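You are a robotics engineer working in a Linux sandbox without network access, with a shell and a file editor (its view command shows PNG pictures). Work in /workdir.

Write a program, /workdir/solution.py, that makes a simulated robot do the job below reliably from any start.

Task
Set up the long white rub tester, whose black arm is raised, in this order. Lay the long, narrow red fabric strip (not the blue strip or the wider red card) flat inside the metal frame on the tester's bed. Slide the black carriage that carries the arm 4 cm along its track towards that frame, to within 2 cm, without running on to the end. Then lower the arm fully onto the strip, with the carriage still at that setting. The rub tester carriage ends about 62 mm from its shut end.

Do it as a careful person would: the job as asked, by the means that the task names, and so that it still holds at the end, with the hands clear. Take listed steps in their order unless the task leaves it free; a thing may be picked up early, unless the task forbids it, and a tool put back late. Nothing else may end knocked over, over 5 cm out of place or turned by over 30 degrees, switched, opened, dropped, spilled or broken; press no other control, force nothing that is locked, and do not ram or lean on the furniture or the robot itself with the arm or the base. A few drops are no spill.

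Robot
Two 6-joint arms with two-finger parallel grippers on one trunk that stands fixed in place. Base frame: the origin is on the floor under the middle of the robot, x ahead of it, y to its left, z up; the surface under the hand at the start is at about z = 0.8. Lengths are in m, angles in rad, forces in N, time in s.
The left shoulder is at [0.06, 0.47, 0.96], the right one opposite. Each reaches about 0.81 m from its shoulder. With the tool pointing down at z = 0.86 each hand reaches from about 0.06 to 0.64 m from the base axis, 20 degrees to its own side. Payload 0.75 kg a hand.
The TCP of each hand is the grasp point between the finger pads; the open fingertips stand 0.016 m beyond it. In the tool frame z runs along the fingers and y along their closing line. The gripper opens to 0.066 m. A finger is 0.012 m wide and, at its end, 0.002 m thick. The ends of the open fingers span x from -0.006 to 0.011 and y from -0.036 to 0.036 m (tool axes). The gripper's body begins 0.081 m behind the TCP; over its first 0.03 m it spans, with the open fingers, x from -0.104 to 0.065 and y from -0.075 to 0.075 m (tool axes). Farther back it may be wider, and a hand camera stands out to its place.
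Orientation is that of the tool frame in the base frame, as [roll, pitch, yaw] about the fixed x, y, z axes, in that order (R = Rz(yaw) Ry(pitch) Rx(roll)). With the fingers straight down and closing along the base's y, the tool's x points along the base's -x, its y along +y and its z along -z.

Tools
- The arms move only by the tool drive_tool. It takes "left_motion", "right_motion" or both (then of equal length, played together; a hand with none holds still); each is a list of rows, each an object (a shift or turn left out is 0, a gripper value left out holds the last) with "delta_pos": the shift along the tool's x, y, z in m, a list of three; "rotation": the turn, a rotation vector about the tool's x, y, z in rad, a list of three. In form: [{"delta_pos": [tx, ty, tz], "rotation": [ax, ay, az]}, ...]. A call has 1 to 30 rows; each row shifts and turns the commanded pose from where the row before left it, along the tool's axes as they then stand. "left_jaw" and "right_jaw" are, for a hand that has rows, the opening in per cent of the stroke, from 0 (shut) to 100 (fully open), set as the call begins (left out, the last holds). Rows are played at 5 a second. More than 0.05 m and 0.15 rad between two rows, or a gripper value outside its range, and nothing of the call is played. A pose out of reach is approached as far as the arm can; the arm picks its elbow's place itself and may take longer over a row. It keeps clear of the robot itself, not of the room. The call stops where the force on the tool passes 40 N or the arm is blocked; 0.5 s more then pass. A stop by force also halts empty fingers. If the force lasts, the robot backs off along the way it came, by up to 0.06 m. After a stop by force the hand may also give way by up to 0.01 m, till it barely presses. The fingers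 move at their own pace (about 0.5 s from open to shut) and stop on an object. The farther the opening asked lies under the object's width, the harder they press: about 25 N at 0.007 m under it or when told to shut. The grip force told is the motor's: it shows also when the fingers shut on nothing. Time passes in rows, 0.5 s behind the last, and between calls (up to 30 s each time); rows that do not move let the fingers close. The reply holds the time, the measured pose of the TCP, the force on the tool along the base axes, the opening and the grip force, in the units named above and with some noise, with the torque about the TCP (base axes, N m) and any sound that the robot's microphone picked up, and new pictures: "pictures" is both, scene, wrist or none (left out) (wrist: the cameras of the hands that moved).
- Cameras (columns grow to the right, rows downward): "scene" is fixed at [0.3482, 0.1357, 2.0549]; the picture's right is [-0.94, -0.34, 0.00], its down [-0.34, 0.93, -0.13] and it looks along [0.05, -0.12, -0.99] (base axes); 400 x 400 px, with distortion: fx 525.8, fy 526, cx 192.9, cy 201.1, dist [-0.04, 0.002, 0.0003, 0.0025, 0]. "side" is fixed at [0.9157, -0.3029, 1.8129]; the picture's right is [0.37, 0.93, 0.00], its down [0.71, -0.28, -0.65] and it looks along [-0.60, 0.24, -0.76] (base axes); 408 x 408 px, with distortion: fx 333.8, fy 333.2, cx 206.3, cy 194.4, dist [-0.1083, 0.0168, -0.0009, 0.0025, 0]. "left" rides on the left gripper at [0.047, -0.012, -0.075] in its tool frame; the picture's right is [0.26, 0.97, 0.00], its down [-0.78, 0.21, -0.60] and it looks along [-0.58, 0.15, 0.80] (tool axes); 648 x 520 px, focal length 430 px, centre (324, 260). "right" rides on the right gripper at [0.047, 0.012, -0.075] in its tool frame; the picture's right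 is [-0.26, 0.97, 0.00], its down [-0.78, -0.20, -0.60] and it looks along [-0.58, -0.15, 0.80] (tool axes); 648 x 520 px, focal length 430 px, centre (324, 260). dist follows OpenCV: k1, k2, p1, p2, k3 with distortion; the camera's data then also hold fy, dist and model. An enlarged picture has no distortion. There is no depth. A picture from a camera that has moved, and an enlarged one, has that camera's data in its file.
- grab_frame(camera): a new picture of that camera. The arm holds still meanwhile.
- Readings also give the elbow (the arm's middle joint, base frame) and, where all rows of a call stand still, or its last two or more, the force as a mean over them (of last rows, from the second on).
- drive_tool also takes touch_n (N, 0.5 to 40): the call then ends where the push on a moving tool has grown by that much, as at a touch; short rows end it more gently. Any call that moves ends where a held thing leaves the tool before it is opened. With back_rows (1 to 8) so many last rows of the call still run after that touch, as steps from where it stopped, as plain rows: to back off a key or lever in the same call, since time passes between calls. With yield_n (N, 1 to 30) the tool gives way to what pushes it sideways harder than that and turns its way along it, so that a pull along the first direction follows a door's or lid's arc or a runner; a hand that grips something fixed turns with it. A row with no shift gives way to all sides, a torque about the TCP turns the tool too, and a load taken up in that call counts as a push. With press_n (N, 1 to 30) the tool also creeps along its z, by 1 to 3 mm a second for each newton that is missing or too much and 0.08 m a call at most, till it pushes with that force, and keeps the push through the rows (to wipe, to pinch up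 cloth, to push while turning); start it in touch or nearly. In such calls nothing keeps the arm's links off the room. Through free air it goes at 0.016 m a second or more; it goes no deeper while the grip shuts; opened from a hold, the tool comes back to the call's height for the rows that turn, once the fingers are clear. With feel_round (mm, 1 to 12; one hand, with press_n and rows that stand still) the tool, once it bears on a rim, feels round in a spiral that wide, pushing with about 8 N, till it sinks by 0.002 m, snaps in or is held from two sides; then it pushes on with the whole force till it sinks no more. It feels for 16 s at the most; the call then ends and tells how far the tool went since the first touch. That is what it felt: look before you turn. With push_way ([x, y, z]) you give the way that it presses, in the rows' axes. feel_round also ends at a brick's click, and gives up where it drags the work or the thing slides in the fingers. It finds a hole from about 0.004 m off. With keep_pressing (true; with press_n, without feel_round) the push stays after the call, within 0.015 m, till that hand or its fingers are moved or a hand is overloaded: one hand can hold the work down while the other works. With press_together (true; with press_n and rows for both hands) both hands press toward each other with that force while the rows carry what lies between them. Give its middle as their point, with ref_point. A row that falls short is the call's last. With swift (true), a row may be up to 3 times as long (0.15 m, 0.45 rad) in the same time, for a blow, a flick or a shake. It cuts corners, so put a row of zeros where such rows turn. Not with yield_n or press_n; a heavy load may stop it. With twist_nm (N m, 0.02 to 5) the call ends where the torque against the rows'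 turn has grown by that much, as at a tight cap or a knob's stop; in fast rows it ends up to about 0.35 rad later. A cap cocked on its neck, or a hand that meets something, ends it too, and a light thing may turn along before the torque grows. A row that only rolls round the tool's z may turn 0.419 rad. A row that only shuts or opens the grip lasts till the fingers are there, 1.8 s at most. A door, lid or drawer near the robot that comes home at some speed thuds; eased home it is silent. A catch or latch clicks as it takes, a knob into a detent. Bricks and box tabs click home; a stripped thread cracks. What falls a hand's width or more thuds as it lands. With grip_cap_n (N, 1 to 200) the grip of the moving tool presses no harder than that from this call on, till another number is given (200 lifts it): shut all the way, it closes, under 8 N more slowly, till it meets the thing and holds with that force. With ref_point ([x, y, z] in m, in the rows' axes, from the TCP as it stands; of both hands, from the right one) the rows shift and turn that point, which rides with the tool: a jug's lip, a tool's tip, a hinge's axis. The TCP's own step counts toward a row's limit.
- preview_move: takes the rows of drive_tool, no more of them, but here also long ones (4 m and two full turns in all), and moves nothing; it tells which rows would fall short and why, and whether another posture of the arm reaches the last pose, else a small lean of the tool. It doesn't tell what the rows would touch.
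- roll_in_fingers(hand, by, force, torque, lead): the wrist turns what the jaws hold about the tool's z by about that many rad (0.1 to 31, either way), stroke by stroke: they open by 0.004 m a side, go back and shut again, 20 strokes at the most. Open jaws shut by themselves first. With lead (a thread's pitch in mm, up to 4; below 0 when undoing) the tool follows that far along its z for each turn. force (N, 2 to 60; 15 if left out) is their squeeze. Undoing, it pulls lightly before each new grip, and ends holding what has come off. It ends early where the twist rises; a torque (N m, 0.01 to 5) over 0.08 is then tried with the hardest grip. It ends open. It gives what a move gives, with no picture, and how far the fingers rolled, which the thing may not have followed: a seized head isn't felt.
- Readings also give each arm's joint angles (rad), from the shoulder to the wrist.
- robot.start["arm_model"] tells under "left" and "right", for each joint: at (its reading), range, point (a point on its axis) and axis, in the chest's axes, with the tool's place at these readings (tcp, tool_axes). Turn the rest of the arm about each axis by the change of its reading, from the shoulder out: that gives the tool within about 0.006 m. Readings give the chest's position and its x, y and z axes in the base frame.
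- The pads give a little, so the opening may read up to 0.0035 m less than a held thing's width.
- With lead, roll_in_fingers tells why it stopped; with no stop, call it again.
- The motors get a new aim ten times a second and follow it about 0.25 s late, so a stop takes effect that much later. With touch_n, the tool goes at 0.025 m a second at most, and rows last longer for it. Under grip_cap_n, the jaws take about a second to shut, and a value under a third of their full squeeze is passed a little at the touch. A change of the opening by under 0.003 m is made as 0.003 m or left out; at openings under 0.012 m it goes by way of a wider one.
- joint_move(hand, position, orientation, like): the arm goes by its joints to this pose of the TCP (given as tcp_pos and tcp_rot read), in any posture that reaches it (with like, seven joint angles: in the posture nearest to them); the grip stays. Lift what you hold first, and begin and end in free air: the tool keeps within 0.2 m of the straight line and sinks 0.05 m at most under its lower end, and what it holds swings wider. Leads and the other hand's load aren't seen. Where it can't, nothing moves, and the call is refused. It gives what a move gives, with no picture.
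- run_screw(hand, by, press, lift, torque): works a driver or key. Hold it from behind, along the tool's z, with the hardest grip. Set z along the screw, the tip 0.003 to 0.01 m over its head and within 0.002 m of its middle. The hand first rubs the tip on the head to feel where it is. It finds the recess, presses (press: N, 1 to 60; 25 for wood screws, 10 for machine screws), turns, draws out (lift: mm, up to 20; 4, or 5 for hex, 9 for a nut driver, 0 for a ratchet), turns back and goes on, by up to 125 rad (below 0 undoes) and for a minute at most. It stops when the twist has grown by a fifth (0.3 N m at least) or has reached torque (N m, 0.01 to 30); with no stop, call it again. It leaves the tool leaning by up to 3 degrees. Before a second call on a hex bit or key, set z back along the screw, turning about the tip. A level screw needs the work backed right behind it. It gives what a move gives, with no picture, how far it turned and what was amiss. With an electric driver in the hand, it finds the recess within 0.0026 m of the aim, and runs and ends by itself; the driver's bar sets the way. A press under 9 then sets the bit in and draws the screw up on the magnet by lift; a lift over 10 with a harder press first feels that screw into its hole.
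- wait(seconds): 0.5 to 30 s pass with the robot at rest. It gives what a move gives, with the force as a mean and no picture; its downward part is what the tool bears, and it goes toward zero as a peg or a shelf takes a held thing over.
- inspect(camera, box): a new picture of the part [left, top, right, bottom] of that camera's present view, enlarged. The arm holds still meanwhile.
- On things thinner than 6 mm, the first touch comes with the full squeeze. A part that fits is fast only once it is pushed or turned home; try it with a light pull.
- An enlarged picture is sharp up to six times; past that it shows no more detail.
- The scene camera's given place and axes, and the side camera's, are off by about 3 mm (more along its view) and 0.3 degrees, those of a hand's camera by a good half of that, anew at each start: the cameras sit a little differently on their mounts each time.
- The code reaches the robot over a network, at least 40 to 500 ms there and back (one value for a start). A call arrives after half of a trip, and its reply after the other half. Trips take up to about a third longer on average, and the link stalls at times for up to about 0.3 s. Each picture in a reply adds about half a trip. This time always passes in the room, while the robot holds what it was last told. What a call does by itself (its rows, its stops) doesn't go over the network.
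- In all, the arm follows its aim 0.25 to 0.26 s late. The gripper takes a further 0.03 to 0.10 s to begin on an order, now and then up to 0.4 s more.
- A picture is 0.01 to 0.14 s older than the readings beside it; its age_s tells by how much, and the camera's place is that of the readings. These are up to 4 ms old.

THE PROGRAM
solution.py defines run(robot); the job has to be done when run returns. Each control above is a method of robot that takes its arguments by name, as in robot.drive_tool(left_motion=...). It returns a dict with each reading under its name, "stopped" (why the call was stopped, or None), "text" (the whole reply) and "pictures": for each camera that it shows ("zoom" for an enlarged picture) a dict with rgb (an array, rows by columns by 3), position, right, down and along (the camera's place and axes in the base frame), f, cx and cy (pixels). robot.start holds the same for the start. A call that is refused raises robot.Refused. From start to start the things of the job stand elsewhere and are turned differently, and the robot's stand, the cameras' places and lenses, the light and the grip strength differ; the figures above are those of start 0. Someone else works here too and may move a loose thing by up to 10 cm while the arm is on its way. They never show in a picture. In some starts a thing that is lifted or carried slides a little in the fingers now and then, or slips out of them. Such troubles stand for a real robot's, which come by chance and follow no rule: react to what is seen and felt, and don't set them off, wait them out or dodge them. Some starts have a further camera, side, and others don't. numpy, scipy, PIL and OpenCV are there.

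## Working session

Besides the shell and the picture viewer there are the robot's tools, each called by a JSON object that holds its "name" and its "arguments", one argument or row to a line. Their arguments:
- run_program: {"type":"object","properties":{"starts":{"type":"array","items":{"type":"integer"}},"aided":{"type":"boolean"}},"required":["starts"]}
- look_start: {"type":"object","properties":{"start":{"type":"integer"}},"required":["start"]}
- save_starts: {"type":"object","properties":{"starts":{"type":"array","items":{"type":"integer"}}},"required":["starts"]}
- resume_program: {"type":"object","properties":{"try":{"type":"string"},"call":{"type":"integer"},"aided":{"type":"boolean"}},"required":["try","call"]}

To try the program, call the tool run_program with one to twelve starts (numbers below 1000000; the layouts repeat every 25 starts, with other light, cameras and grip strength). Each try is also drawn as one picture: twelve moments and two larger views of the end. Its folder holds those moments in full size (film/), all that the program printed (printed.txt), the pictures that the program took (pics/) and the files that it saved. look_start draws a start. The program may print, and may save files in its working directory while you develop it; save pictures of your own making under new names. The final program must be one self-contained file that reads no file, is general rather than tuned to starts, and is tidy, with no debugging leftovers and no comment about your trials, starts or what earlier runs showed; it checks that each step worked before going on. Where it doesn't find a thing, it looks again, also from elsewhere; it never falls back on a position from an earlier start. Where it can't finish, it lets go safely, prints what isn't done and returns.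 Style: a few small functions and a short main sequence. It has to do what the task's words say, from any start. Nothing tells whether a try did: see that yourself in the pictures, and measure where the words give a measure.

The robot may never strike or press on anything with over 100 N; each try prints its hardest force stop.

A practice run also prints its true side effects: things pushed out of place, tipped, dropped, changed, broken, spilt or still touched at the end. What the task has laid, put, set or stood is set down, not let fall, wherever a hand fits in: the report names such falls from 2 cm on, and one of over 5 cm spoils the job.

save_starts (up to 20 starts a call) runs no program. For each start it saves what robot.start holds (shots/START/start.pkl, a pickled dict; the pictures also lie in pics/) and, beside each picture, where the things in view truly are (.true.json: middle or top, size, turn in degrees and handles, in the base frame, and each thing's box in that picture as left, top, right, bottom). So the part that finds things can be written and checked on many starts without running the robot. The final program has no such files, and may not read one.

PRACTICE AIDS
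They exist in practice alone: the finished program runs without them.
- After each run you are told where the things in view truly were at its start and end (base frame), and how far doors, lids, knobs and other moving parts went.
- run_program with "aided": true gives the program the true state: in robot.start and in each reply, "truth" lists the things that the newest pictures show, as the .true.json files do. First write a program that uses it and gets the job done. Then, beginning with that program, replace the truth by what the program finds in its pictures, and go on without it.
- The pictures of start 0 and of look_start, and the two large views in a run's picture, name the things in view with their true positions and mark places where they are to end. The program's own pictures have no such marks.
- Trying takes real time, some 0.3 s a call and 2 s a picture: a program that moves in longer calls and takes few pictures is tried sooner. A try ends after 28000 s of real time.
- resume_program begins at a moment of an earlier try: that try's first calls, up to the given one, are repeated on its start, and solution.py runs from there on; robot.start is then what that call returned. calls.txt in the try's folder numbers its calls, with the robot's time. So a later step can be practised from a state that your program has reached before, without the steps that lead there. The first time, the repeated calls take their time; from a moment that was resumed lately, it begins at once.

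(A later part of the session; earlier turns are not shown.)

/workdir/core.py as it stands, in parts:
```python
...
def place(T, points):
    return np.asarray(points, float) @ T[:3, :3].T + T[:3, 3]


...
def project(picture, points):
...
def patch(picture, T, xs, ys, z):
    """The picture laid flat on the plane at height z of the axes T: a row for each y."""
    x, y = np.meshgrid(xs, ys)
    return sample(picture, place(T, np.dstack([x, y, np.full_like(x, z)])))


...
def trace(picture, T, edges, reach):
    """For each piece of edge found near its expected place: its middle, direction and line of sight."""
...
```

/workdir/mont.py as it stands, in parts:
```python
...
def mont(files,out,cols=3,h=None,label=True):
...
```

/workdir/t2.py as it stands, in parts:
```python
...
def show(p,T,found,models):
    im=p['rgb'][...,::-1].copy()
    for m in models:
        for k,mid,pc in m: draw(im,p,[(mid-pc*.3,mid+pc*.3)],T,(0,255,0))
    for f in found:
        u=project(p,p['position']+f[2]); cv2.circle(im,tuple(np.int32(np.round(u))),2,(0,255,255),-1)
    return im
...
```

```bash
cd /workdir && cat runs/015_start0/notes.txt | cut -c1-190
```

```text
   fit __init__ OK 24 at [ 545.6 -138.5  862. ] 90.2 moved [-0.4  3.5  0. ] [0.  0.  0.2]
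   fit find_strip OK 24 at [385.3 -77.9 800. ] 0.4 moved [-0.8  0.5  0. ] [ 0.   0.  -0.6]
5 r sight_frame 390 t 7.1 [ 546. -241. 1019.] miss [-0.5 -2.5 -2.1] [-0.5  0.2 -0.4] F [-25.  -7.  -8.] w 66.0 
6 r sight_frame 393 t 9.0 [ 546. -231.  969.] miss [2.  0.7 5.5] [-0.1 -0.4  0.2] F [5. 0. 6.] w 66.0 
   fit sight_frame FAILED 22 at [ 546.1 -136.5  859.5] 90.7 moved [ 0.4  2.  -2.5] [0.9 0.5 0.6]
8 r lay_strip 462 t 11.4 [ 546. -228.  971.] miss [ 1.1 -1.7  2. ] [-0.4 -0.2  0. ] F [ 2. -0.  5.] w 66.0 
9 r park 365 t 13.1 [ 546. -228. 1002.] miss [ 0.4 -1.2 -6.8] [-0.6  0.7  0.1] F [-20.  -6.  -8.] w 66.0 
10 r park 366 t 17.4 [ 300. -470. 1158.] miss [ 5.4 -0.5 -6.8] [0.1 1.3 0.6] F [ 3.  1. -6.] w 66.0 
   fit find_strip OK 24 at [365.3 -78.  800. ] -179.5 moved [-0.7  0.   0. ] [0.  0.  0.5]
13 r sight_frame 390 t 23.1 [ 546. -241. 1019.] miss [ 0.1 -1.9 -3.4] [-0.4  0.3 -0.4] F [-25.  -7.  -9.] w 66.0 
14 r sight_frame 393 t 25.0 [ 546. -231.  969.] miss [ 2.5 -0.3  6.6] [-0.2 -0.3  0.4] F [5. 1. 7.] w 66.0 
   fit sight_frame OK 22 at [ 547.3 -146.4  869. ] 91.1 moved [ 1.7 -7.9  7. ] [-1.5  0.4  0.9]
16 r sight_frame 393 t 27.9 [ 548. -177.  932.] miss [-2.8 -1.1 -4.6] [-0.3  0.4  0.3] F [-18. -10.  -1.] w 66.0 
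   fit sight_frame OK 20 at [ 549.4 -145.   867.3] 91.0 moved [ 2.1  1.4 -1.7] [ 0.3  0.3 -0.1]
18 r sight_frame 393 t 30.3 [ 550. -151.  902.] miss [-0.3 -1.4 -0.5] [-0.5 -0.1 -0. ] F [-23. -12.  -1.] w 66.0 
   fit sight_frame OK 18 at [ 550.7 -144.8  866.4] 91.2 moved [ 1.3  0.2 -0.9] [0.5 0.2 0.2]
20 r pick_up 416 t 33.1 [ 550. -148.  982.] miss [  2.5  -0.  -14.9] [-1.2  1.   0. ] F [-18.  -8.  -9.] w 66.0 
21 r pick_up 417 t 37.4 [293. -79. 999.] miss [ 0.7 -4.5 -4. ] [-0.5 -0.2  0. ] F [ -6. -18.  -5.] w 66.0 
22 r pick_up 419 t 39.7 [293. -79. 907.] miss [2.  3.2 6. ] [ 0.  -0.6 -0.3] F [0. 4. 7.] w 66.0 
   fit pick_up OK 21 at [393.9 -86.7 799.6] -0.0 moved [ 8.6 -8.9 -0.4] [-1.7  0.3 -0.5]
24 r pick_up 419 t 42.7 [362. -85. 862.] miss [-2.7 -5.1 -3.8] [-0.7  0.4 -0. ] F [ -9. -14.   2.] w 66.0 
   fit pick_up FAILED 0 at [393.9 -86.7 799.6] -0.0 moved [0. 0. 0.] [0. 0. 0.]
26 r lay_strip 462 t 45.0 [359. -84. 860.] miss [ 0.5 -5.4 -1.7] [-0.8 -0.1 -0.1] F [ -6. -12.   2.] w 66.0 
27 r park 365 t 47.8 [ 359.  -84. 1002.] miss [  0.5  -3.  -22.2] [-2.7  0.8 -0.2] F [  0.  -1. -10.] w 66.0 
28 r park 366 t 51.3 [ 300. -470. 1158.] miss [-0.1 -1.6 -2.4] [-0.1  0.3 -0.1] F [ -5.   0. -11.] w 66.0 
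   fit holds_strip FAILED 0 at [ 545.6 -138.5  862. ] 90.2 moved [0. 0. 0.] [0. 0. 0.]
   fit holds_strip FAILED 0 at [ 545.6 -138.5  862. ] -89.8 moved [0. 0. 0.] [0. 0. 0.]
   fit find_strip OK 24 at [387.1  22.9 800. ] 11.9 moved [-1.2  0.1  0. ] [ 0.   0.  -0.4]
32 r pick_up 416 t 54.8 [ 300. -470. 1158.] miss [-0.1 -1.5 -2. ] [-0.1  0.2 -0.1] F [-1. -1. -5.] w 66.0 
33 r pick_up 417 t 58.7 [297.   4. 999.] miss [-0.6 -3.1 -4.2] [-1.  -0.2  0.1] F [ -6. -21.  -6.] w 66.0 
34 r pick_up 419 t 61.0 [297.   4. 907.] miss [1.2 2.4 4.3] [ 0.  -0.3  0.2] F [1. 4. 7.] w 66.0 
   fit pick_up OK 21 at [396.8  13.8 797.6] 11.5 moved [ 9.7 -9.1 -2.4] [-1.8  0.3 -0.4]
36 r pick_up 419 t 64.0 [366.   9. 860.] miss [-0.2 -3.2 -4.1] [-0.6 -0.  -0.2] F [-10. -19.   1.] w 66.0 
   fit pick_up OK 15 at [394.5  16.  798.9] 11.5 moved [-2.3  2.2  1.3] [-0.2  0.1  0. ]
38 r pick_up 419 t 66.3 [388.  16. 834.] miss [-2.  -0.8  0.2] [-0.4  0.3  0.1] F [-10. -17.   3.] w 66.0 
   fit pick_up OK 15 at [394.2  16.6 799.1] 11.6 moved [-0.3  0.6  0.2] [-0.1 -0.   0. ]
40 r pick_up 423 t 68.7 [389.  16. 824.] miss [ 0.5 -1.  -0.4] [-0.5 -0.1  0.1] F [ -8. -16.   4.] w 66.0 
41 r pick_up 424 t 70.2 [389.  16. 814.] miss [1.8 1.1 2.2] [ 0.  -0.3  0.1] F [-2. -3.  5.] w 66.0 
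42 r pick_up 424 t 71.7 [389.  16. 814.] miss [1.9 1.1 2. ] [-0.1 -0.4  0.2] F [4. 9. 8.] w 66.0 
43 r pick_up 426 t 73.4 [388.  21. 816.] miss [ 2.6 -3.4 -0.2] [-0.5 -0.7  0.3] F [-3. -5.  6.] w 49.2 
44 r pick_up 427 t 75.7 [388.  21. 856.] miss [ -1.7 -11.  -33.5] [-3.4  1.2 -0. ] F [  1.  -1. -10.] w 49.2 
   fit held_strip OK 15 at [390.9   7.6 806.8] 11.3 moved [-0.3 -1.7  1.1] [ 0.1 -0.8 -0. ]
46 r lay_down 438 t 78.9 [388.  21. 932.] miss [  0.1  -5.5 -35. ] [-3.3  1.1 -0.1] F [  1.   0. -10.] w 49.2 
47 r lay_down 439 t 82.8 [ 550. -148.  942.] miss [-0.9 -2.3 -6.2] [-0.9  0.3  0.2] F [-24. -10.  -4.] w 49.2 
48 r lay_down 441 t 84.5 [ 550. -148.  917.] miss [1.9 0.3 5.9] [-0.1 -0.3  0.4] F [4. 3. 6.] w 49.2 
   fit held_strip OK 15 at [ 553.2 -145.6  906.8] 91.5 moved [-0.  -1.5 -0.5] [ 0.3  0.3 -0.1]
50 r lay_down 441 t 87.1 [ 550. -147.  903.] miss [ 1.3 -0.4  1. ] [-0.1  0.1 -0.4] F [6. 1. 5.] w 49.2 
   fit held_strip OK 15 at [ 552.2 -145.6  887.2] 90.9 moved [-0.1 -0.6 -0.2] [ 0.1 -0.   0.1]
52 r lay_down 441 t 89.3 [ 550. -147.  894.] miss [-0.2 -0.5 -0.8] [-0.2 -0.3  0.2] F [6. 2. 5.] w 49.2 
   fit held_strip OK 15 at [ 550.7 -145.4  876.8] 91.3 moved [-0.1 -0.2  0.2] [-0.  -0.  -0.1]
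54 r lay_down 441 t 91.4 [ 550. -146.  889.] miss [-0.7 -0.4 -1.5] [-0.2  0.1  0. ] F [ 0. -0.  4.] w 49.2 
   fit held_strip OK 15 at [ 550.4 -145.4  870.6] 91.3 moved [ 0.3 -0.2 -0.3] [0.2 0.  0. ]
56 r lay_down 443 t 93.6 [ 549. -146.  883.] miss [ 0.2 -0.2  1.4] [-0. -0.  0.] F [5. 1. 5.] w 49.2 
57 r lay_down 444 t 95.5 [ 548. -143.  885.] miss [ 1.4 -3.4 -0.5] [-0.3 -0.   0.2] F [1. 0. 0.] w 55.2 
58 r lay_down 445 t 98.8 [ 548. -143.  930.] miss [ -0.9  -3.8 -23.7] [-1.3  2.   0. ] F [-8. -4. -8.] w 55.2 
59 r lay_down 446 t 101.0 [ 548. -143.  930.] miss [ -0.6  -3.9 -23.2] [-1.3  2.   0. ] F [-10.  -5.  -2.] w 66.0 
60 r park 365 t 103.1 [ 548. -143. 1002.] miss [  2.2  -1.8 -22.2] [-1.5  1.5 -0.1] F [-12.  -6. -10.] w 66.0 
61 r park 366 t 107.4 [ 300. -470. 1158.] miss [ 5.1 -1.5 -6.3] [-0.1  1.1  0.4] F [ 5.  1. -4.] w 66.0 
   fit holds_strip OK 24 at [ 545.1 -142.1  862. ] 90.4 moved [-0.5 -3.6  0. ] [0.  0.  0.2]
   fit holds_strip FAILED 14 at [ 545.1 -138.5  862. ] -89.6 moved [-0.6 -0.   0. ] [0.  0.  0.3]
   fit find_strip OK 24 at [ 545.1 -142.1  862. ] 90.4 moved [-1.9 -0.1  0. ] [0.  0.  0.4]
65 r pick_up 416 t 110.8 [ 300. -470. 1158.] miss [ 4.9 -1.7 -5.6] [-0.1  0.9  0.4] F [ 5.  0. -3.] w 66.0 
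66 r pick_up 417 t 115.1 [ 546. -234.  999.] miss [ 0.6 -2.1 -3.9] [-0.8  0.4 -0.3] F [-24.  -8.  -7.] w 66.0 
67 r pick_up 419 t 116.8 [ 546. -234.  969.] miss [1.5 0.1 6.4] [-0.1 -0.4  0.1] F [ 5. -0.  8.] w 66.0 
   fit pick_up OK 20 at [ 546.5 -143.7  865.4] 91.3 moved [ 1.4 -1.6  3.4] [-2.9  0.5  0.9]
69 r pick_up 419 t 119.5 [ 548. -173.  929.] miss [-2.5 -0.6 -5.6] [-0.1  0.6  0.3] F [-22. -11.  -2.] w 66.0 
   fit pick_up OK 15 at [ 549.2 -146.7  865.9] 91.2 moved [ 2.7 -3.   0.5] [ 1.   0.5 -0.1]
71 r pick_up 419 t 121.9 [ 550. -153.  901.] miss [ 0.1 -2.2 -0.7] [-0.5 -0.  -0. ] F [-24. -12.  -1.] w 66.0 
   fit pick_up OK 15 at [ 550.3 -148.1  866. ] 91.2 moved [ 1.1 -1.4  0.1] [0.8 0.3 0.1]
73 r pick_up 423 t 124.1 [ 551. -153.  891.] miss [-0.5  2.1  0.1] [-0.3  0.4 -0.1] F [-20. -10.   0.] w 66.0 
74 r pick_up 424 t 125.6 [ 551. -153.  885.] miss [1.2 2.7 3.1] [ 0.1 -0.4  0. ] F [2. 1. 4.] w 66.0 
75 r pick_up 424 t 127.1 [ 551. -153.  885.] miss [-1.   0.5 -1.1] [-0.2  0.   0.2] F [9. 4. 5.] w 66.0 
76 r pick_up 426 t 128.8 [ 550. -153.  886.] miss [-0.9 -0.2 -2.1] [-0.5  0.2  0.5] F [-21.  -9.  -1.] w 49.2 
77 r pick_up 427 t 131.1 [ 550. -153.  926.] miss [ -2.7  -0.9 -23.8] [-1.3  2.1  0.3] F [-8. -3. -9.] w 49.2 
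   fit held_strip OK 16 at [ 547.8 -147.2  883.4] 91.7 moved [ 1.3  2.  -1.3] [-0.2  0.3  0. ]
79 r lay_down 438 t 133.3 [ 550. -153.  932.] miss [ -3.3  -1.6 -26.3] [-1.5  2.3  0.4] F [-7. -4. -9.] w 49.2 
80 r lay_down 439 t 134.8 [ 551. -151.  945.] miss [ -1.6  -2.6 -32.1] [-1.7  2.9  0. ] F [ -2.   0. -10.] w 49.2 
81 r lay_down 441 t 136.5 [ 550. -151.  920.] miss [  1.2  -1.2 -18.5] [-0.5  0.4 -0. ] F [29. 12. -2.] w 49.2 
   fit held_strip OK 16 at [ 552.6 -144.8  883. ] 91.1 moved [0.2 0.9 0.2] [-0.1  0.  -0.1]
83 r lay_down 441 t 138.9 [ 550. -153.  904.] miss [ -1.2   1.5 -13.7] [-0.   0.1  0.1] F [ 9.  4. -5.] w 49.2 
   fit held_strip OK 16 at [ 549.7 -144.   872.6] 91.4 moved [-0.1 -0.9 -0.1] [ 0.3 -0.   0.1]
85 r lay_down 441 t 141.1 [ 550. -152.  895.] miss [-0.1 -0.4 -4.8] [-0.1  0.1 -0. ] F [ 2.  0. -2.] w 49.2 
   fit held_strip OK 16 at [ 550.7 -145.   872.4] 91.2 moved [-0.   0.1 -0.2] [-0.  -0.1 -0.1]
87 r lay_down 441 t 143.4 [ 550. -152.  891.] miss [0.4 0.1 1.4] [ 0.1 -0.3 -0.1] F [-16.  -7.  -2.] w 49.2 
   fit held_strip OK 16 at [ 551.1 -144.1  874.1] 91.2 moved [-0.2  0.4  0.3] [-0.3  0.2  0.1]
89 r lay_down 443 t 145.6 [ 550. -152.  884.] miss [1.7 1.6 6.8] [-0.1 -0.6  0.1] F [2. 1. 5.] w 49.2 
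90 r lay_down 444 t 147.8 [ 551. -150.  891.] miss [ 0.1 -0.7  0.1] [-0.4  0.   0. ] F [-1.  0. -0.] w 55.2 
91 r lay_down 445 t 151.1 [ 551. -150.  936.] miss [ -2.8  -1.6 -25.3] [-1.2  2.1  0.2] F [-6. -2. -8.] w 55.2 
92 r lay_down 446 t 153.2 [ 551. -150.  936.] miss [ -2.7  -1.3 -24.5] [-1.2  2.1  0.2] F [-12.  -5.  -3.] w 66.0 
93 r park 365 t 155.3 [ 551. -150. 1002.] miss [  0.1  -0.4 -28.9] [-1.5  2.4  0.3] F [-3. -1. -9.] w 66.0 
94 r park 366 t 159.6 [ 300. -470. 1158.] miss [ 5.3  0.6 -8.1] [0.3 1.2 0.6] F [ 2.  2. -8.] w 66.0 
   fit holds_strip OK 24 at [ 546.9 -139.8  862. ] 90.0 moved [ 1.3 -1.3  0. ] [ 0.   0.  -0.2]
   carriage 21.6
97 l slide_carriage 480 t 165.3 [552. 345. 984.] miss [-1.5  1.5 -1.4] [0.3 0.2 0.1] F [-19.  -0.  -4.] w 0.0 
98 l slide_carriage 481 t 167.4 [552. 320. 914.] miss [0.5 1.3 2.2] [ 0.2 -0.3 -0.2] F [2. 1. 5.] w 0.0 
99 l slide_carriage 482 t 169.4 [552. 310. 894.] miss [0.5 0.2 0.1] [ 0.1  0.1 -0.2] F [1. 2. 5.] w 0.0 
100 l slide_carriage 483 t 172.3 [552. 271. 894.] miss [-2.8  3.8 -3.8] [0.4 0.5 0.2] F [-16.   6.   2.] w 0.0 
101 l slide_carriage 484 t 174.8 [553. 248. 894.] miss [ 2.4 -0.  -0. ] [0.3 0.2 0.1] F [-12.   5.   2.] w 0.0 
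102 l slide_carriage 485 t 177.1 [552. 298. 944.] miss [ -1.1  -0.6 -19.1] [0.2 2.1 0.1] F [ 3. -1. -6.] w 0.0 
103 l slide_carriage 486 t 178.6 [ 712.  348. 1074.] miss [-84.9 -28.7 -75.6] [0.4 0.9 0. ] F [-11.   0.  -1.] w 0.0  left hand out of reach, approached as far as the arm can: row 3 (row 3: 
   carriage 76.9
105 l lower_arm 502 t 183.6 [ 395.  142. 1104.] miss [-4.1  3.   1.6] [ 0.2 -0.9 -0. ] F [-8. 14. -9.] w 65.8 
106 l lower_arm 503 t 187.8 [ 456.   77. 1101.] miss [-4.5  1.   5.2] [ 0.  -1.  -0.2] F [0. 1. 6.] w 65.8 
107 l lower_arm 504 t 189.9 [ 514.   48. 1105.] miss [-6.7  2.   2.1] [ 0.2 -0.8 -0. ] F [-11.  12.  -1.] w 65.8 
108 l lower_arm 505 t 191.6 [ 523.   44. 1106.] miss [ 0.1 -0.1 -0.1] [ 0.1 -0.4 -0.2] F [-11.  12.  -2.] w 65.8 
109 l lower_arm 506 t 193.7 [ 554.   28. 1108.] miss [ 0.3 -0.5 -0. ] [ 0.2 -0.4 -0.1] F [-13.  13.  -1.] w 65.8 
110 l lower_arm 507 t 195.6 [ 561.   26. 1106.] miss [-2.6  5.1  3.4] [ 0.6 -1.3  0.4] F [-6.  7.  2.] w 15.0 
111 l lower_arm 517 t 197.5 [ 558.   18. 1099.] miss [ 0.2 -1.  -3.8] [ 1.7 -0.5 -0. ] F [-10.  13.  -0.] w 15.0 
112 l lower_arm 517 t 199.4 [ 559.    5. 1085.] miss [ 0.1 -1.2 -7.4] [ 1.3 -0.1 -0.3] F [-12.  16.  -0.] w 15.2 
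113 l lower_arm 517 t 201.3 [ 559.  -10. 1066.] miss [-0.3 -0.  -6.1] [0.9 0.6 0.2] F [-14.  19.   0.] w 15.0 
114 l lower_arm 517 t 203.4 [ 558.  -26. 1043.] miss [-0.3  0.3 -0.9] [0.3 0.  0.1] F [-16.  19.   0.] w 14.5 
115 l lower_arm 517 t 205.7 [ 558.  -39. 1017.] miss [-0.2 -0.7 -1.1] [ 0.2  0.2 -0.3] F [-15.  18.   1.] w 14.5 
116 l lower_arm 517 t 208.2 [558. -51. 986.] miss [-0.6  0.4  0.3] [ 0.2  0.3 -0.1] F [-15.  20.  -0.] w 14.5 
117 l lower_arm 517 t 210.7 [557. -59. 954.] miss [-0.2 -1.1 -0.6] [ 0.9  0.2 -0.1] F [-16.  21.   0.] w 14.5 
   carriage 81.8
119 l lower_arm 517 t 213.6 [557. -51. 930.] miss [-0.1 -3.3  7.2] [-1.1 -0.4 -0.1] F [-0.  0. -0.] w 14.3 
120 l lower_arm 517 t 215.7 [557. -52. 916.] miss [-0.5  0.9 -1.2] [ 0.6  0.  -0.5] F [-2.  2.  0.] w 14.3 
121 l lower_arm 517 t 217.4 [557. -52. 909.] miss [-0.   1.8 -3.6] [ 1.   0.1 -0.2] F [-14.  18.   0.] w 14.3 
122 l lower_arm 517 t 218.9 [557. -52. 902.] miss [-0.4  1.4 -1.7] [0.6 0.2 0.2] F [-14.  20.   0.] w 14.3 
123 l lower_arm 517 t 220.4 [556. -52. 895.] miss [ 0.1 -0.6  3.2] [-0.5  0.4  0.1] F [-18.  22.   1.] w 14.3 
124 l lower_arm 517 t 222.1 [556. -51. 888.] miss [ 0.1 -1.1 10.1] [-1.4 -0.1  0.1] F [-13.  16.   5.] w 14.3 
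125 l lower_arm 521 t 223.6 [556. -52. 910.] miss [  0.1   3.6 -17.9] [ 1.7 -0.3 -0.1] F [ 12. -15.  -6.] w 40.3 
126 l lower_arm 522 t 225.3 [556. -52. 902.] miss [ -1.3   3.1 -10. ] [1.4 0.6 0.1] F [-1.  2. -6.] w 40.3 
127 l lower_arm 522 t 227.0 [556. -52. 902.] miss [ 0.2 -0.4 -1.2] [0.9 0.6 0.1] F [-1.  2. -8.] w 40.3 
128 l lower_arm 524 t 229.3 [533. -59. 943.] miss [  0.2   3.3 -25.5] [ 2.1  0.3 -0. ] F [ 14. -20.  -6.] w 40.3 
129 l lower_arm 524 t 231.6 [508. -59. 956.] miss [ -0.    2.4 -23.7] [2.  0.1 0. ] F [ 12. -18.  -7.] w 40.3 
130 l lower_arm 525 t 233.8 [ 448.  -60. 1036.] miss [ -0.4  -1.3 -20.6] [ 1.8 -0.3  0.1] F [ 10. -18.  -4.] w 40.3 
131 l lower_arm 526 t 238.6 [ 395.  142. 1104.] miss [-2.8 -3.3 -9.6] [ 1.4 -0.5 -0.2] F [ 11. -16.   4.] w 40.3 
132 l park 365 t 240.1 [ 395.  142. 1104.] miss [-3.  -3.  -9.6] [ 1.4 -0.5 -0.2] F [  9. -14.   4.] w 40.3 
133 l park 366 t 243.2 [ 300.  470. 1158.] miss [-6.1  3.9 -6.8] [-0.4 -0.1  0.2] F [-1. -2. -7.] w 40.3 
   fit holds_strip OK 23 at [ 546.9 -139.5  862. ] 90.1 moved [ 1.3 -1.   0. ] [ 0.   0.  -0.1]
   carriage 69.0
```

View /workdir/runs/015_start0/film.png

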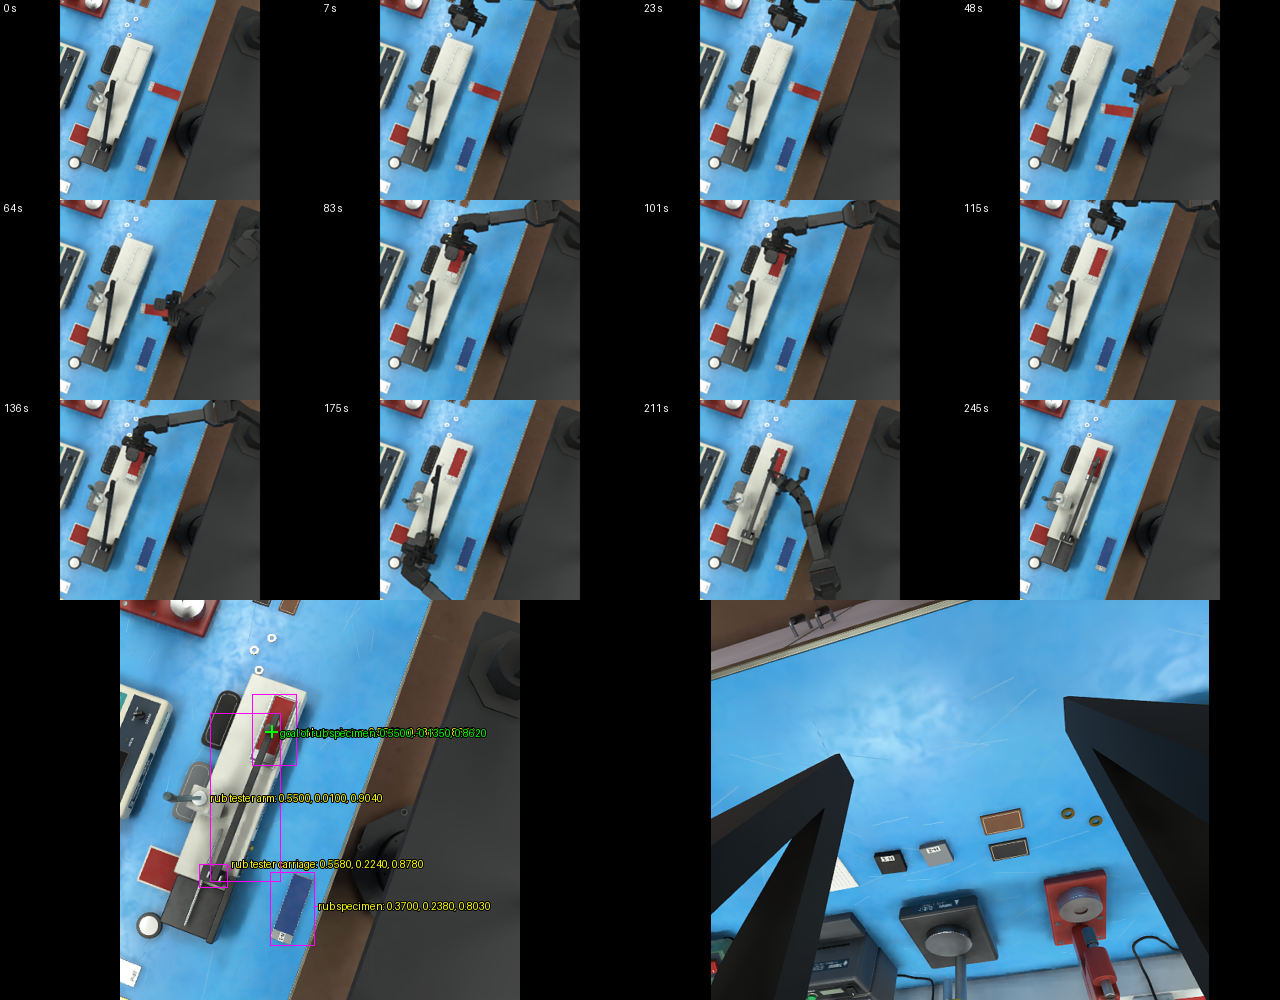

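```bash
cd /workdir && cat runs/015_start1/notes.txt | cut -c1-150 | sed -n 1,75p
```

```text
   fit __init__ OK 24 at [ 553.5 -136.8  862. ] 90.1 moved [1.5 2.2 0. ] [0.  0.  0.1]
   fit find_strip OK 24 at [ 351.3 -121.7  800. ] 101.4 moved [1.1 2.  0. ] [ 0.   0.  -0.7]
5 r sight_frame 390 t 5.8 [ 554. -239. 1019.] miss [ 0.7 -0.6 -1.8] [-0.6  0.3 -0.3] F [-24.  -7.  -8.] w 66.0 
6 r sight_frame 393 t 7.5 [ 554. -229.  969.] miss [ 2.3 -1.1  4.4] [ 0.1 -0.3  0. ] F [4. 1. 6.] w 66.0 
   fit sight_frame OK 25 at [ 552.9 -134.2  879.5] 87.8 moved [-0.6  2.6 17.5] [ 2.3  1.2 -2.3]
8 r sight_frame 393 t 10.0 [ 553. -169.  940.] miss [-4.9 -0.9 -3.7] [-0.6  0.3  0.4] F [-19.  -8.  -2.] w 66.0 
   fit sight_frame OK 20 at [ 551.5 -136.9  874.8] 87.2 moved [-1.4 -2.7 -4.7] [ 0.1  0.4 -0.6]
10 r sight_frame 393 t 11.9 [ 552. -146.  909.] miss [ 1.9  0.3 -0.9] [-0.4 -0.   0.1] F [-20. -10.   0.] w 66.0 
   fit sight_frame OK 18 at [ 552.2 -138.1  871.7] 87.4 moved [ 0.8 -1.2 -3.2] [0.7 0.4 0.2]
12 r pick_up 416 t 14.2 [ 554. -143.  982.] miss [  1.7  -1.3 -17.4] [-1.3  1.4  0.1] F [-10.  -5.  -7.] w 66.0 
13 r pick_up 417 t 16.6 [ 373. -232.  999.] miss [ 3.4  1.6 -8.9] [-0.9  0.9  0.1] F [13.  6.  0.] w 66.0 
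14 r pick_up 419 t 18.7 [ 373. -232.  907.] miss [-2.4 -0.6 12.3] [ 0.2 -1.3  0.3] F [1. 1. 6.] w 66.0 
   fit pick_up OK 24 at [ 358.8 -129.8  810.8] -82.3 moved [ 3.5 11.5 10.8] [ 2.4  1.9 -3.7]
16 r pick_up 419 t 21.2 [ 365. -164.  871.] miss [-1.3 -5.3 -5.8] [-0.3  0.5 -0. ] F [-9. -8.  3.] w 66.0 
   fit pick_up OK 17 at [ 357.9 -135.2  807.2] -82.7 moved [-0.8 -5.4 -3.6] [ 0.2  0.3 -0.3]
18 r pick_up 419 t 23.2 [ 360. -144.  842.] miss [-0.6 -0.1  0.3] [-0.1 -0.  -0.1] F [-10.  -8.   4.] w 66.0 
   fit pick_up OK 17 at [ 357.7 -137.5  806.1] -82.8 moved [-0.2 -2.4 -1.1] [-0.   0.3 -0.1]
20 r pick_up 423 t 25.1 [ 359. -144.  831.] miss [1.  1.  0.8] [-0.2 -0.1  0.1] F [-8. -7.  4.] w 66.0 
21 r pick_up 424 t 26.6 [ 359. -143.  821.] miss [3.7 2.4 4.8] [ 0.3 -0.7  0.3] F [ 1. -3. 11.] w 66.0 
22 r pick_up 424 t 27.9 [ 359. -143.  821.] miss [4.1 1.5 4.5] [ 0.7 -0.2 -1. ] F [10.  1. 15.] w 66.0 
23 r pick_up 426 t 29.5 [ 355. -142.  816.] miss [4.7 0.3 8.8] [ 0.6 -0.5 -0.6] F [ 3. -4. 16.] w 49.3 
24 r pick_up 427 t 31.6 [ 355. -142.  856.] miss [ -3.2  -6.1 -17.8] [-1.8  1.5 -0.1] F [  1.  -0. -11.] w 49.3 
   fit held_strip OK 17 at [ 351.4 -144.7  819.8] -83.4 moved [ 1.4 -1.6 -2. ] [-0.   0.7 -0. ]
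26 r lay_down 438 t 34.4 [ 355. -142.  932.] miss [ -1.6  -2.9 -18. ] [-2.   1.5 -0. ] F [  2.   1. -10.] w 49.3 
27 r lay_down 439 t 37.5 [ 553. -146.  950.] miss [-2.4 -0.  -4.1] [-0.6  0.3  0.4] F [-24. -10.  -4.] w 49.3 
28 r lay_down 441 t 39.2 [ 552. -144.  925.] miss [2.8 0.7 4.4] [-0.1 -0.4  0.1] F [2. 2. 4.] w 49.3 
   fit held_strip OK 17 at [ 556.2 -140.1  910.9] -92.5 moved [-0.1 -0.8 -0.1] [ 0.5 -1.4 -0.1]
30 r lay_down 441 t 41.1 [ 552. -143.  910.] miss [ 0.6 -2.  -1.1] [-0.3 -0.2 -0.2] F [-8. -3.  1.] w 49.3 
   fit held_strip OK 17 at [ 553.7 -141.4  890.6] -92.8 moved [ 0.1 -0.1  0. ] [-0.2  0.6  0. ]
32 r lay_down 441 t 42.8 [ 552. -142.  901.] miss [ 0.2 -1.6  0.6] [-0.1  0.1 -0.2] F [5. 1. 4.] w 49.3 
   fit held_strip OK 17 at [ 552.7 -140.6  882.8] -92.8 moved [-0.1 -0.4 -0.4] [0.  0.1 0. ]
34 r lay_down 441 t 44.6 [ 552. -141.  897.] miss [-0.8  0.4 -0. ] [-0.2  0.2  0.2] F [-7. -4.  2.] w 49.3 
   fit held_strip OK 17 at [ 551.5 -138.4  877.5] -92.4 moved [-0.  -0.3 -0.1] [0.2 0.  0. ]
36 r lay_down 443 t 46.2 [ 552. -141.  891.] miss [ 0.6  1.  -0.2] [-0.  -0.4  0.2] F [6. 1. 4.] w 49.3 
37 r lay_down 444 t 47.8 [ 551. -138.  891.] miss [ 1.3 -1.7 -0.6] [-0.5 -0.4  0.1] F [-15.  -7.  -1.] w 51.2 
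38 r lay_down 445 t 50.9 [ 551. -138.  936.] miss [ -1.4  -2.5 -25. ] [-1.5  2.  -0. ] F [-2. -1. -7.] w 55.3 
39 r lay_down 446 t 52.2 [ 551. -138.  936.] miss [ -0.5  -2.8 -23. ] [-1.6  1.8 -0.1] F [-2. -2. -7.] w 66.0 
40 r park 365 t 54.1 [ 551. -138. 1002.] miss [  0.2  -1.5 -24.3] [-1.7  2.  -0.1] F [-3. -2. -8.] w 66.0 
41 r park 366 t 58.2 [ 300. -470. 1158.] miss [ 1.5  1.6 -4.9] [0.3 0.9 0.6] F [ 2.  2. -6.] w 66.0 
   fit holds_strip FAILED 14 at [ 552.9 -136.8  862. ] 90.2 moved [-0.6 -0.   0. ] [0.  0.  0.1]
   fit holds_strip OK 24 at [ 552.8 -135.6  862. ] -89.8 moved [-0.6  1.2  0. ] [0.  0.  0.1]
   carriage 21.2
44 l slide_carriage 480 t 63.3 [557. 350. 984.] miss [-1.6  1.3 -2.4] [0.3 0.2 0.2] F [-20.   0.  -4.] w 0.0 
45 l slide_carriage 481 t 65.2 [557. 325. 914.] miss [2.4 1.9 4.1] [ 0.3 -0.3 -0. ] F [4. 1. 7.] w 0.0 
46 l slide_carriage 482 t 66.9 [557. 315. 894.] miss [ 0.4 -0.6 -0.2] [ 0.2 -0.3 -0. ] F [5. 1. 6.] w 0.0 
47 l slide_carriage 483 t 69.6 [557. 276. 894.] miss [-4.5  4.9 -4.6] [ 0.4  0.6 -0. ] F [-18.   6.   2.] w 0.0 
48 l slide_carriage 484 t 72.0 [557. 252. 894.] miss [0.2 0.3 0.3] [0.2 0.1 0. ] F [-19.   7.   1.] w 0.0 
49 l slide_carriage 485 t 74.1 [557. 302. 944.] miss [ -2.3  -0.7 -20.3] [0.6 2.3 0. ] F [ 6. -2. -7.] w 0.0 
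50 l slide_carriage 486 t 75.7 [ 717.  353. 1074.] miss [-89.6 -28.1 -83.2] [ 0.5  1.7 -0.2] F [ 6. -0.  1.] w 0.0  left hand out of reach, approached
   carriage 66.6
52 l lower_arm 502 t 80.2 [ 399.  147. 1104.] miss [-3.1  2.5  4.2] [-0.  -1.7 -0. ] F [ -9.  15. -10.] w 66.0 
53 l lower_arm 503 t 84.1 [ 460.   92. 1101.] miss [-2.3 -0.9 12.5] [-0.1 -1.9  0. ] F [ 1. -3.  6.] w 66.0 
54 l lower_arm 504 t 86.1 [ 518.   63. 1105.] miss [-4.1  2.   7.7] [ 0.1 -1.4  0.1] F [-14.  12.  -1.] w 66.0 
55 l lower_arm 505 t 87.6 [ 527.   59. 1106.] miss [-0.4 -0.6 -0.1] [ 0.3 -0.9  0.1] F [-13.  12.  -1.] w 66.0 
56 l lower_arm 506 t 89.5 [ 559.   43. 1108.] miss [ 1.  -0.7 -0.2] [ 0.2 -0.4 -0. ] F [-14.  13.  -3.] w 66.0 
57 l lower_arm 507 t 91.2 [ 563.   42. 1101.] miss [-1.5  2.3  8.7] [ 1.3 -2.   0.6] F [-10.  11.   1.] w 12.3 
58 l lower_arm 517 t 92.9 [ 562.   33. 1099.] miss [0.2 1.6 9.5] [-1.  -1.2  0. ] F [-15.  15.   2.] w 12.0 
59 l lower_arm 517 t 94.8 [ 562.   20. 1085.] miss [ 0.6 -2.5 -4.6] [ 2.2 -0.8 -0.1] F [-11.  12.  -0.] w 12.3 
60 l lower_arm 517 t 96.9 [ 562.    5. 1066.] miss [ 0.2 -0.4 -7.4] [ 2.  -0.6 -0.1] F [-14.  15.  -1.] w 12.5 
61 l lower_arm 517 t 98.8 [ 563.  -11. 1043.] miss [ 0.3  0.4 -4.2] [ 1.  -0.2 -0.3] F [-19.  20.  -0.] w 12.5 
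62 l lower_arm 517 t 100.9 [ 563.  -24. 1017.] miss [ 0.4 -0.5 -3.1] [ 0.9 -0.2 -0.1] F [-16.  21.  -1.] w 12.5 
63 l lower_arm 517 t 103.2 [563. -36. 986.] miss [ 0.5 -0.2 -0.4] [ 0.9 -0.3 -0.3] F [-16.  19.   0.] w 12.5 
64 l lower_arm 517 t 105.5 [564. -44. 954.] miss [-0.  -0.5  0.7] [ 0.6 -0.2 -0.2] F [-17.  22.   1.] w 12.3 
   carriage 72.5
66 l lower_arm 517 t 107.9 [564. -37. 930.] miss [-0.1 -3.9  7.8] [-0.7 -0.3 -0.2] F [ 2. -5.  0.] w 12.3 
67 l lower_arm 517 t 109.8 [564. -38. 916.] miss [ 0.2  0.9 -1.8] [ 1.3 -0.8 -0.4] F [-6.  6.  0.] w 12.3 
68 l lower_arm 517 t 111.1 [564. -38. 909.] miss [-0.1  2.3 -3.4] [ 1.7 -0.6 -0.5] F [-15.  18.   3.] w 12.3 
69 l lower_arm 517 t 112.4 [564. -38. 902.] miss [0.1 0.2 2. ] [ 0.7 -0.4 -0.2] F [-18.  22.   4.] w 12.3 
70 l lower_arm 517 t 113.9 [564. -38. 895.] miss [ 0.1 -2.5  9.1] [-0.8 -0.5 -0.2] F [-19.  22.   7.] w 12.3 
71 l lower_arm 521 t 115.2 [564. -41. 916.] miss [ 4.2  2.7 -8.8] [ 1.2 -0.6  0.2] F [-5.  7. -1.] w 40.3 
72 l lower_arm 522 t 116.5 [564. -41. 908.] miss [ 1.5  0.5 -1.4] [ 1.  -0.2  0.2] F [ 3. -1. -4.] w 40.3 
73 l lower_arm 522 t 117.8 [564. -41. 908.] miss [ 0.8 -0.2 -0.9] [ 0.4 -0.1  0.2] F [  9. -12.  -5.] w 40.3 
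74 l lower_arm 524 t 120.0 [533. -44. 931.] miss [  6.    1.9 -19. ] [ 2.2 -0.4  0.2] F [ 12. -14.  -8.] w 40.3 
75 l lower_arm 524 t 122.1 [508. -44. 944.] miss [  5.4   0.9 -18.7] [ 2.4 -0.6  0.2] F [ 13. -19.  -8.] w 40.3 
76 l lower_arm 525 t 124.4 [ 448.  -44. 1024.] miss [  4.1  -3.2 -16.7] [ 1.9 -1.   0.2] F [ 11. -19.  -5.] w 40.3 
```

```bash
cd /workdir && cat dv.py mont.py && ls runs/015_start0 runs/015_start0/pics | head -80 && cat runs/015_start0/calls.txt | head -8
```

```text
exec(open('/workdir/dev_base.py').read()); exec(open('/workdir/kin.py').read())
import json,glob,sys
from mont import mont
def project(p,P):
    d=np.asarray(P,float)-p['position']; z=d@p['along']; x=(d@p['right'])/z; y=(d@p['down'])/z
    if 'dist' in p:
        k1,k2,p1,p2,k3=p['dist']; r=x*x+y*y; k=1+r*(k1+r*(k2+r*k3))
        x,y=x*k+2*p1*x*y+p2*(r+2*x*x),y*k+p1*(r+2*y*y)+2*p2*x*y
    return np.stack([p['cx']+p['f']*x,p['cy']+p.get('fy',p['f'])*y],-1)
def rect(p,o,u,v,us,vs):
    P=np.array(o)+us[None,:,None]*np.array(u)+vs[:,None,None]*np.array(v)
    m=project(p,P).astype(np.float32)
    return cv2.remap(p['rgb'],m[...,0],m[...,1],cv2.INTER_LINEAR)
def gridded(p,o,u,v,ur,vr,res,step=0.01):
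    us=np.arange(*ur,res); vs=np.arange(*vr,res)
    im=rect(p,o,u,v,us,vs)[...,::-1].copy(); ov=im.copy()
    for a in np.arange(np.ceil(ur[0]/step),ur[1]/step):
        x=int(round((a*step-ur[0])/res)); cv2.line(ov,(x,0),(x,len(vs)),(0,255,0),1)
        if a%2==0: cv2.putText(im,'%d'%round(a*step*1000),(x+1,10),0,0.35,(0,0,255),1);cv2.putText(ov,'%d'%round(a*step*1000),(x+1,10),0,0.35,(0,0,255),1)
    for a in np.arange(np.ceil(vr[0]/step),vr[1]/step):
        y=int(round((a*step-vr[0])/res)); cv2.line(ov,(0,y),(len(us),y),(0,255,0),1)
        if a%2==0: cv2.putText(im,'%d'%round(a*step*1000),(0,y-1),0,0.35,(0,0,255),1);cv2.putText(ov,'%d'%round(a*step*1000),(0,y-1),0,0.35,(0,0,255),1)
    return cv2.addWeighted(im,0.75,ov,0.25,0)
def loadpic(f):
    p=json.load(open(f.replace('.png','.json')))
    p={k:(np.array(v) if isinstance(v,list) else v) for k,v in p.items()}
    p['rgb']=cv2.imread(f)[...,::-1].copy(); return p
def boxedges(lo,hi):
    c=[np.array([[lo[0],hi[0]][i>>2&1],[lo[1],hi[1]][i>>1&1],[lo[2],hi[2]][i&1]]) for i in range(8)]
    return [(c[i],c[i|b]) for i in range(8) for b in (1,2,4) if not i&b]
def draw(im,p,segs,T=np.eye(4),col=(0,0,255),k=1):
    for a,b in segs:
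        P=np.linspace(a,b,40)@T[:3,:3].T+T[:3,3]
        P=P[(P-p['position'])@p['along']>0.02]
        if len(P)>1: cv2.polylines(im,[np.int32(((project(p,P)+0.5)*k-0.5)*16)],False,col,1,cv2.LINE_AA,4)
    return im
# tester frame here: x = base x, y = base y, origin frame centre on bed
TM=boxedges([-.028,-.083,0.003],[.028,.083,0.003])+boxedges([-.033,-.088,0.003],[.033,.088,0.003])+boxedges([-.04,-.113,-.05],[.1,.382,0])+boxedges([-.018,.389,.004],[.034,.423,.028])+[(np.array([.032,.25,.008]),np.array([.032,.484,.008]))]
import sys,cv2,numpy as np
def mont(files,out,cols=3,h=None,label=True):
    ims=[cv2.imread(f) if isinstance(f,str) else f for f in files]
    H=h or max(i.shape[0] for i in ims)
    ims=[cv2.resize(i,(int(i.shape[1]*H/i.shape[0]),H),interpolation=cv2.INTER_AREA if i.shape[0]>H else cv2.INTER_CUBIC) for i in ims]
    W=max(i.shape[1] for i in ims)
    ims=[np.pad(i,((0,0),(0,W-i.shape[1]),(0,0))) for i in ims]
    for i,f in zip(ims,files):
        if label and isinstance(f,str): cv2.putText(i,'/'.join(f.split('/')[-3::2]),(4,14),0,0.45,(0,255,255),1)
    while len(ims)%cols: ims.append(np.zeros_like(ims[0]))
    cv2.imwrite(out,np.vstack([np.hstack(ims[i:i+cols]) for i in range(0,len(ims),cols)]))
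if __name__=='__main__':
    mont(sys.argv[4:],sys.argv[1],int(sys.argv[2]),int(sys.argv[3]))
runs/015_start0:
calls.txt
film
film.png
log.pkl
notes.txt
pics
printed.txt
solution.py

runs/015_start0/pics:
000_left.json
000_left.png
000_right.json
000_right.png
000_scene.json
000_scene.png
000_side.json
000_side.png
001_scene.json
001_scene.png
002_zoom.json
002_zoom.png
003_scene.json
003_scene.png
004_zoom.json
004_zoom.png
008_right.json
008_right.png
013_scene.json
013_scene.png
014_zoom.json
014_zoom.png
018_right.json
018_right.png
020_right.json
020_right.png
023_right.json
023_right.png
028_right.json
028_right.png
031_right.json
031_right.png
036_zoom.json
036_zoom.png
037_scene.json
037_scene.png
038_zoom.json
038_zoom.png
043_right.json
043_right.png
046_right.json
046_right.png
048_right.json
048_right.png
056_right.json
056_right.png
061_right.json
061_right.png
063_right.json
063_right.png
066_right.json
066_right.png
068_right.json
068_right.png
078_zoom.json
078_zoom.png
079_scene.json
079_scene.png
080_zoom.json
080_zoom.png
085_right.json
085_right.png
087_right.json
087_right.png
090_right.json
090_right.png
097_right.json
097_right.png
102_right.json
1 0.2 s grab_frame
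2 1.3 s inspect
3 1.9 s grab_frame
4 2.6 s inspect
5 7.1 s drive_tool
6 9.0 s drive_tool
7 9.4 s grab_frame
8 11.4 s drive_tool
```

```bash
cd /workdir && cat > show.py <<'EOF'
"""python3 show.py run out idx... : draw fits (by order) of a run's log"""
import sys,pickle,cv2,numpy as np,core as C
from mont import mont
def overlay(pic,T,edges,reach=0.002,k=2,guess=None):
    im=cv2.resize(pic['rgb'][...,::-1],None,fx=k,fy=k,interpolation=cv2.INTER_CUBIC).copy()
    for TT,col in ((guess,(255,255,0)),(T,(0,255,0))):
        if TT is None: continue
        for d,m,p in edges:
            a,b=(C.project(pic,C.place(TT,[m-0.25*p,m+0.25*p]))+0.5)*k-0.5
            if np.abs([a,b]).max()<5000: cv2.line(im,tuple(np.int32(a*16)),tuple(np.int32(b*16)),col,1,cv2.LINE_AA,4)
    for m,p,ray in C.trace(pic,T,edges,reach):
        a=(C.project(pic,pic['position']+ray)+0.5)*k-0.5
        cv2.circle(im,tuple(np.int32(a*16)),32,(255,0,255),-1,cv2.LINE_AA,4)
    return im
def fits(run): return [l for l in pickle.load(open(f'runs/{run}/log.pkl','rb')) if l[0]=='fit']
if __name__=='__main__':
    F=fits(sys.argv[1]); ims=[]
    for i in map(int,sys.argv[3:]):
        _,pic,g,T,who=F[i][:5]
        edges={'sight_frame':C.RIM_ENDS+C.RIM_SIDES+C.BED_SIDES,'__init__':C.RIM_TOP}.get(who,C.CLOTH)
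        ims.append(overlay(pic,T,edges))
    mont(ims,sys.argv[2],min(2,len(ims)),800 if len(ims)<3 else 620)
EOF
python3 show.py 015_start0 v/a.png 2 4
```

```text
(no output)
```

View /workdir/v/a.png

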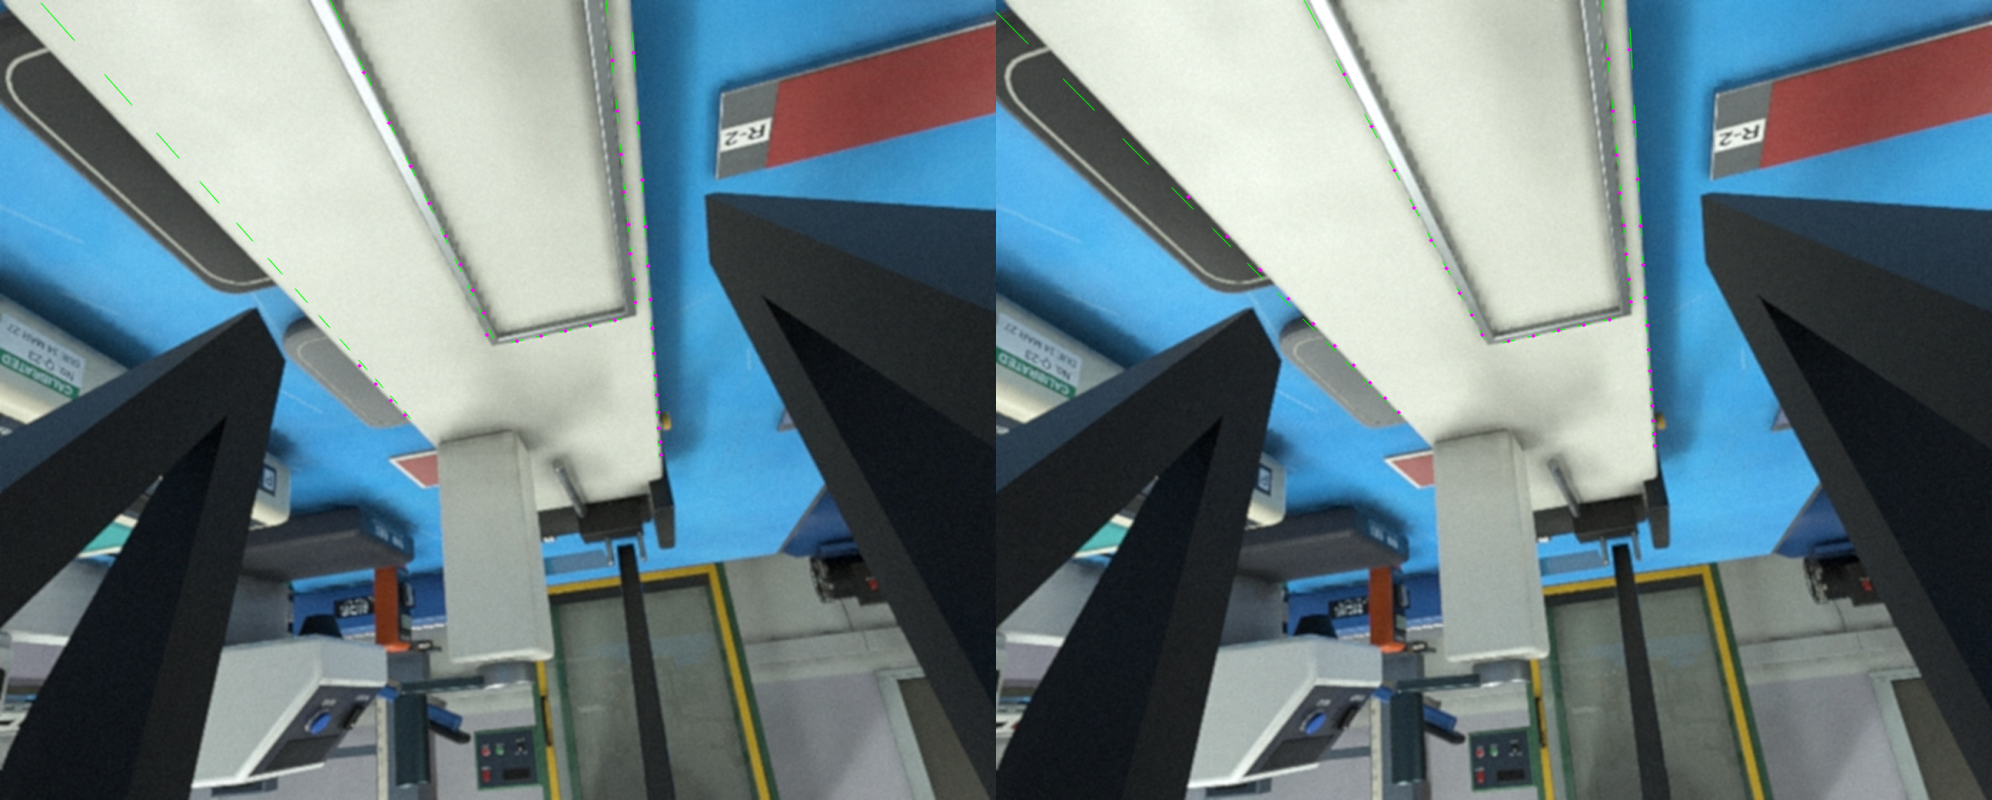

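```bash
cd /workdir && cat > t6.py <<'EOF'
import sys,glob,numpy as np,cv2,core as C
from show import fits
from mont import mont
ims=[]
for run in sys.argv[1:]:
    for _,pic,g,T,who in fits(run):
        if who in('find_strip','holds_strip'):
            im=C.patch(pic,T,np.arange(-.13,.11,.0004),np.arange(-.04,.04,.0004),0.006)
            ims.append(np.uint8(np.nan_to_num(im))[...,::-1].copy())
print(pic['rgb'].shape)
mont(ims,'v/a.png',3,200)
EOF
python3 t6.py 015_start0 015_start1
```

```text
(400, 400, 3)
```

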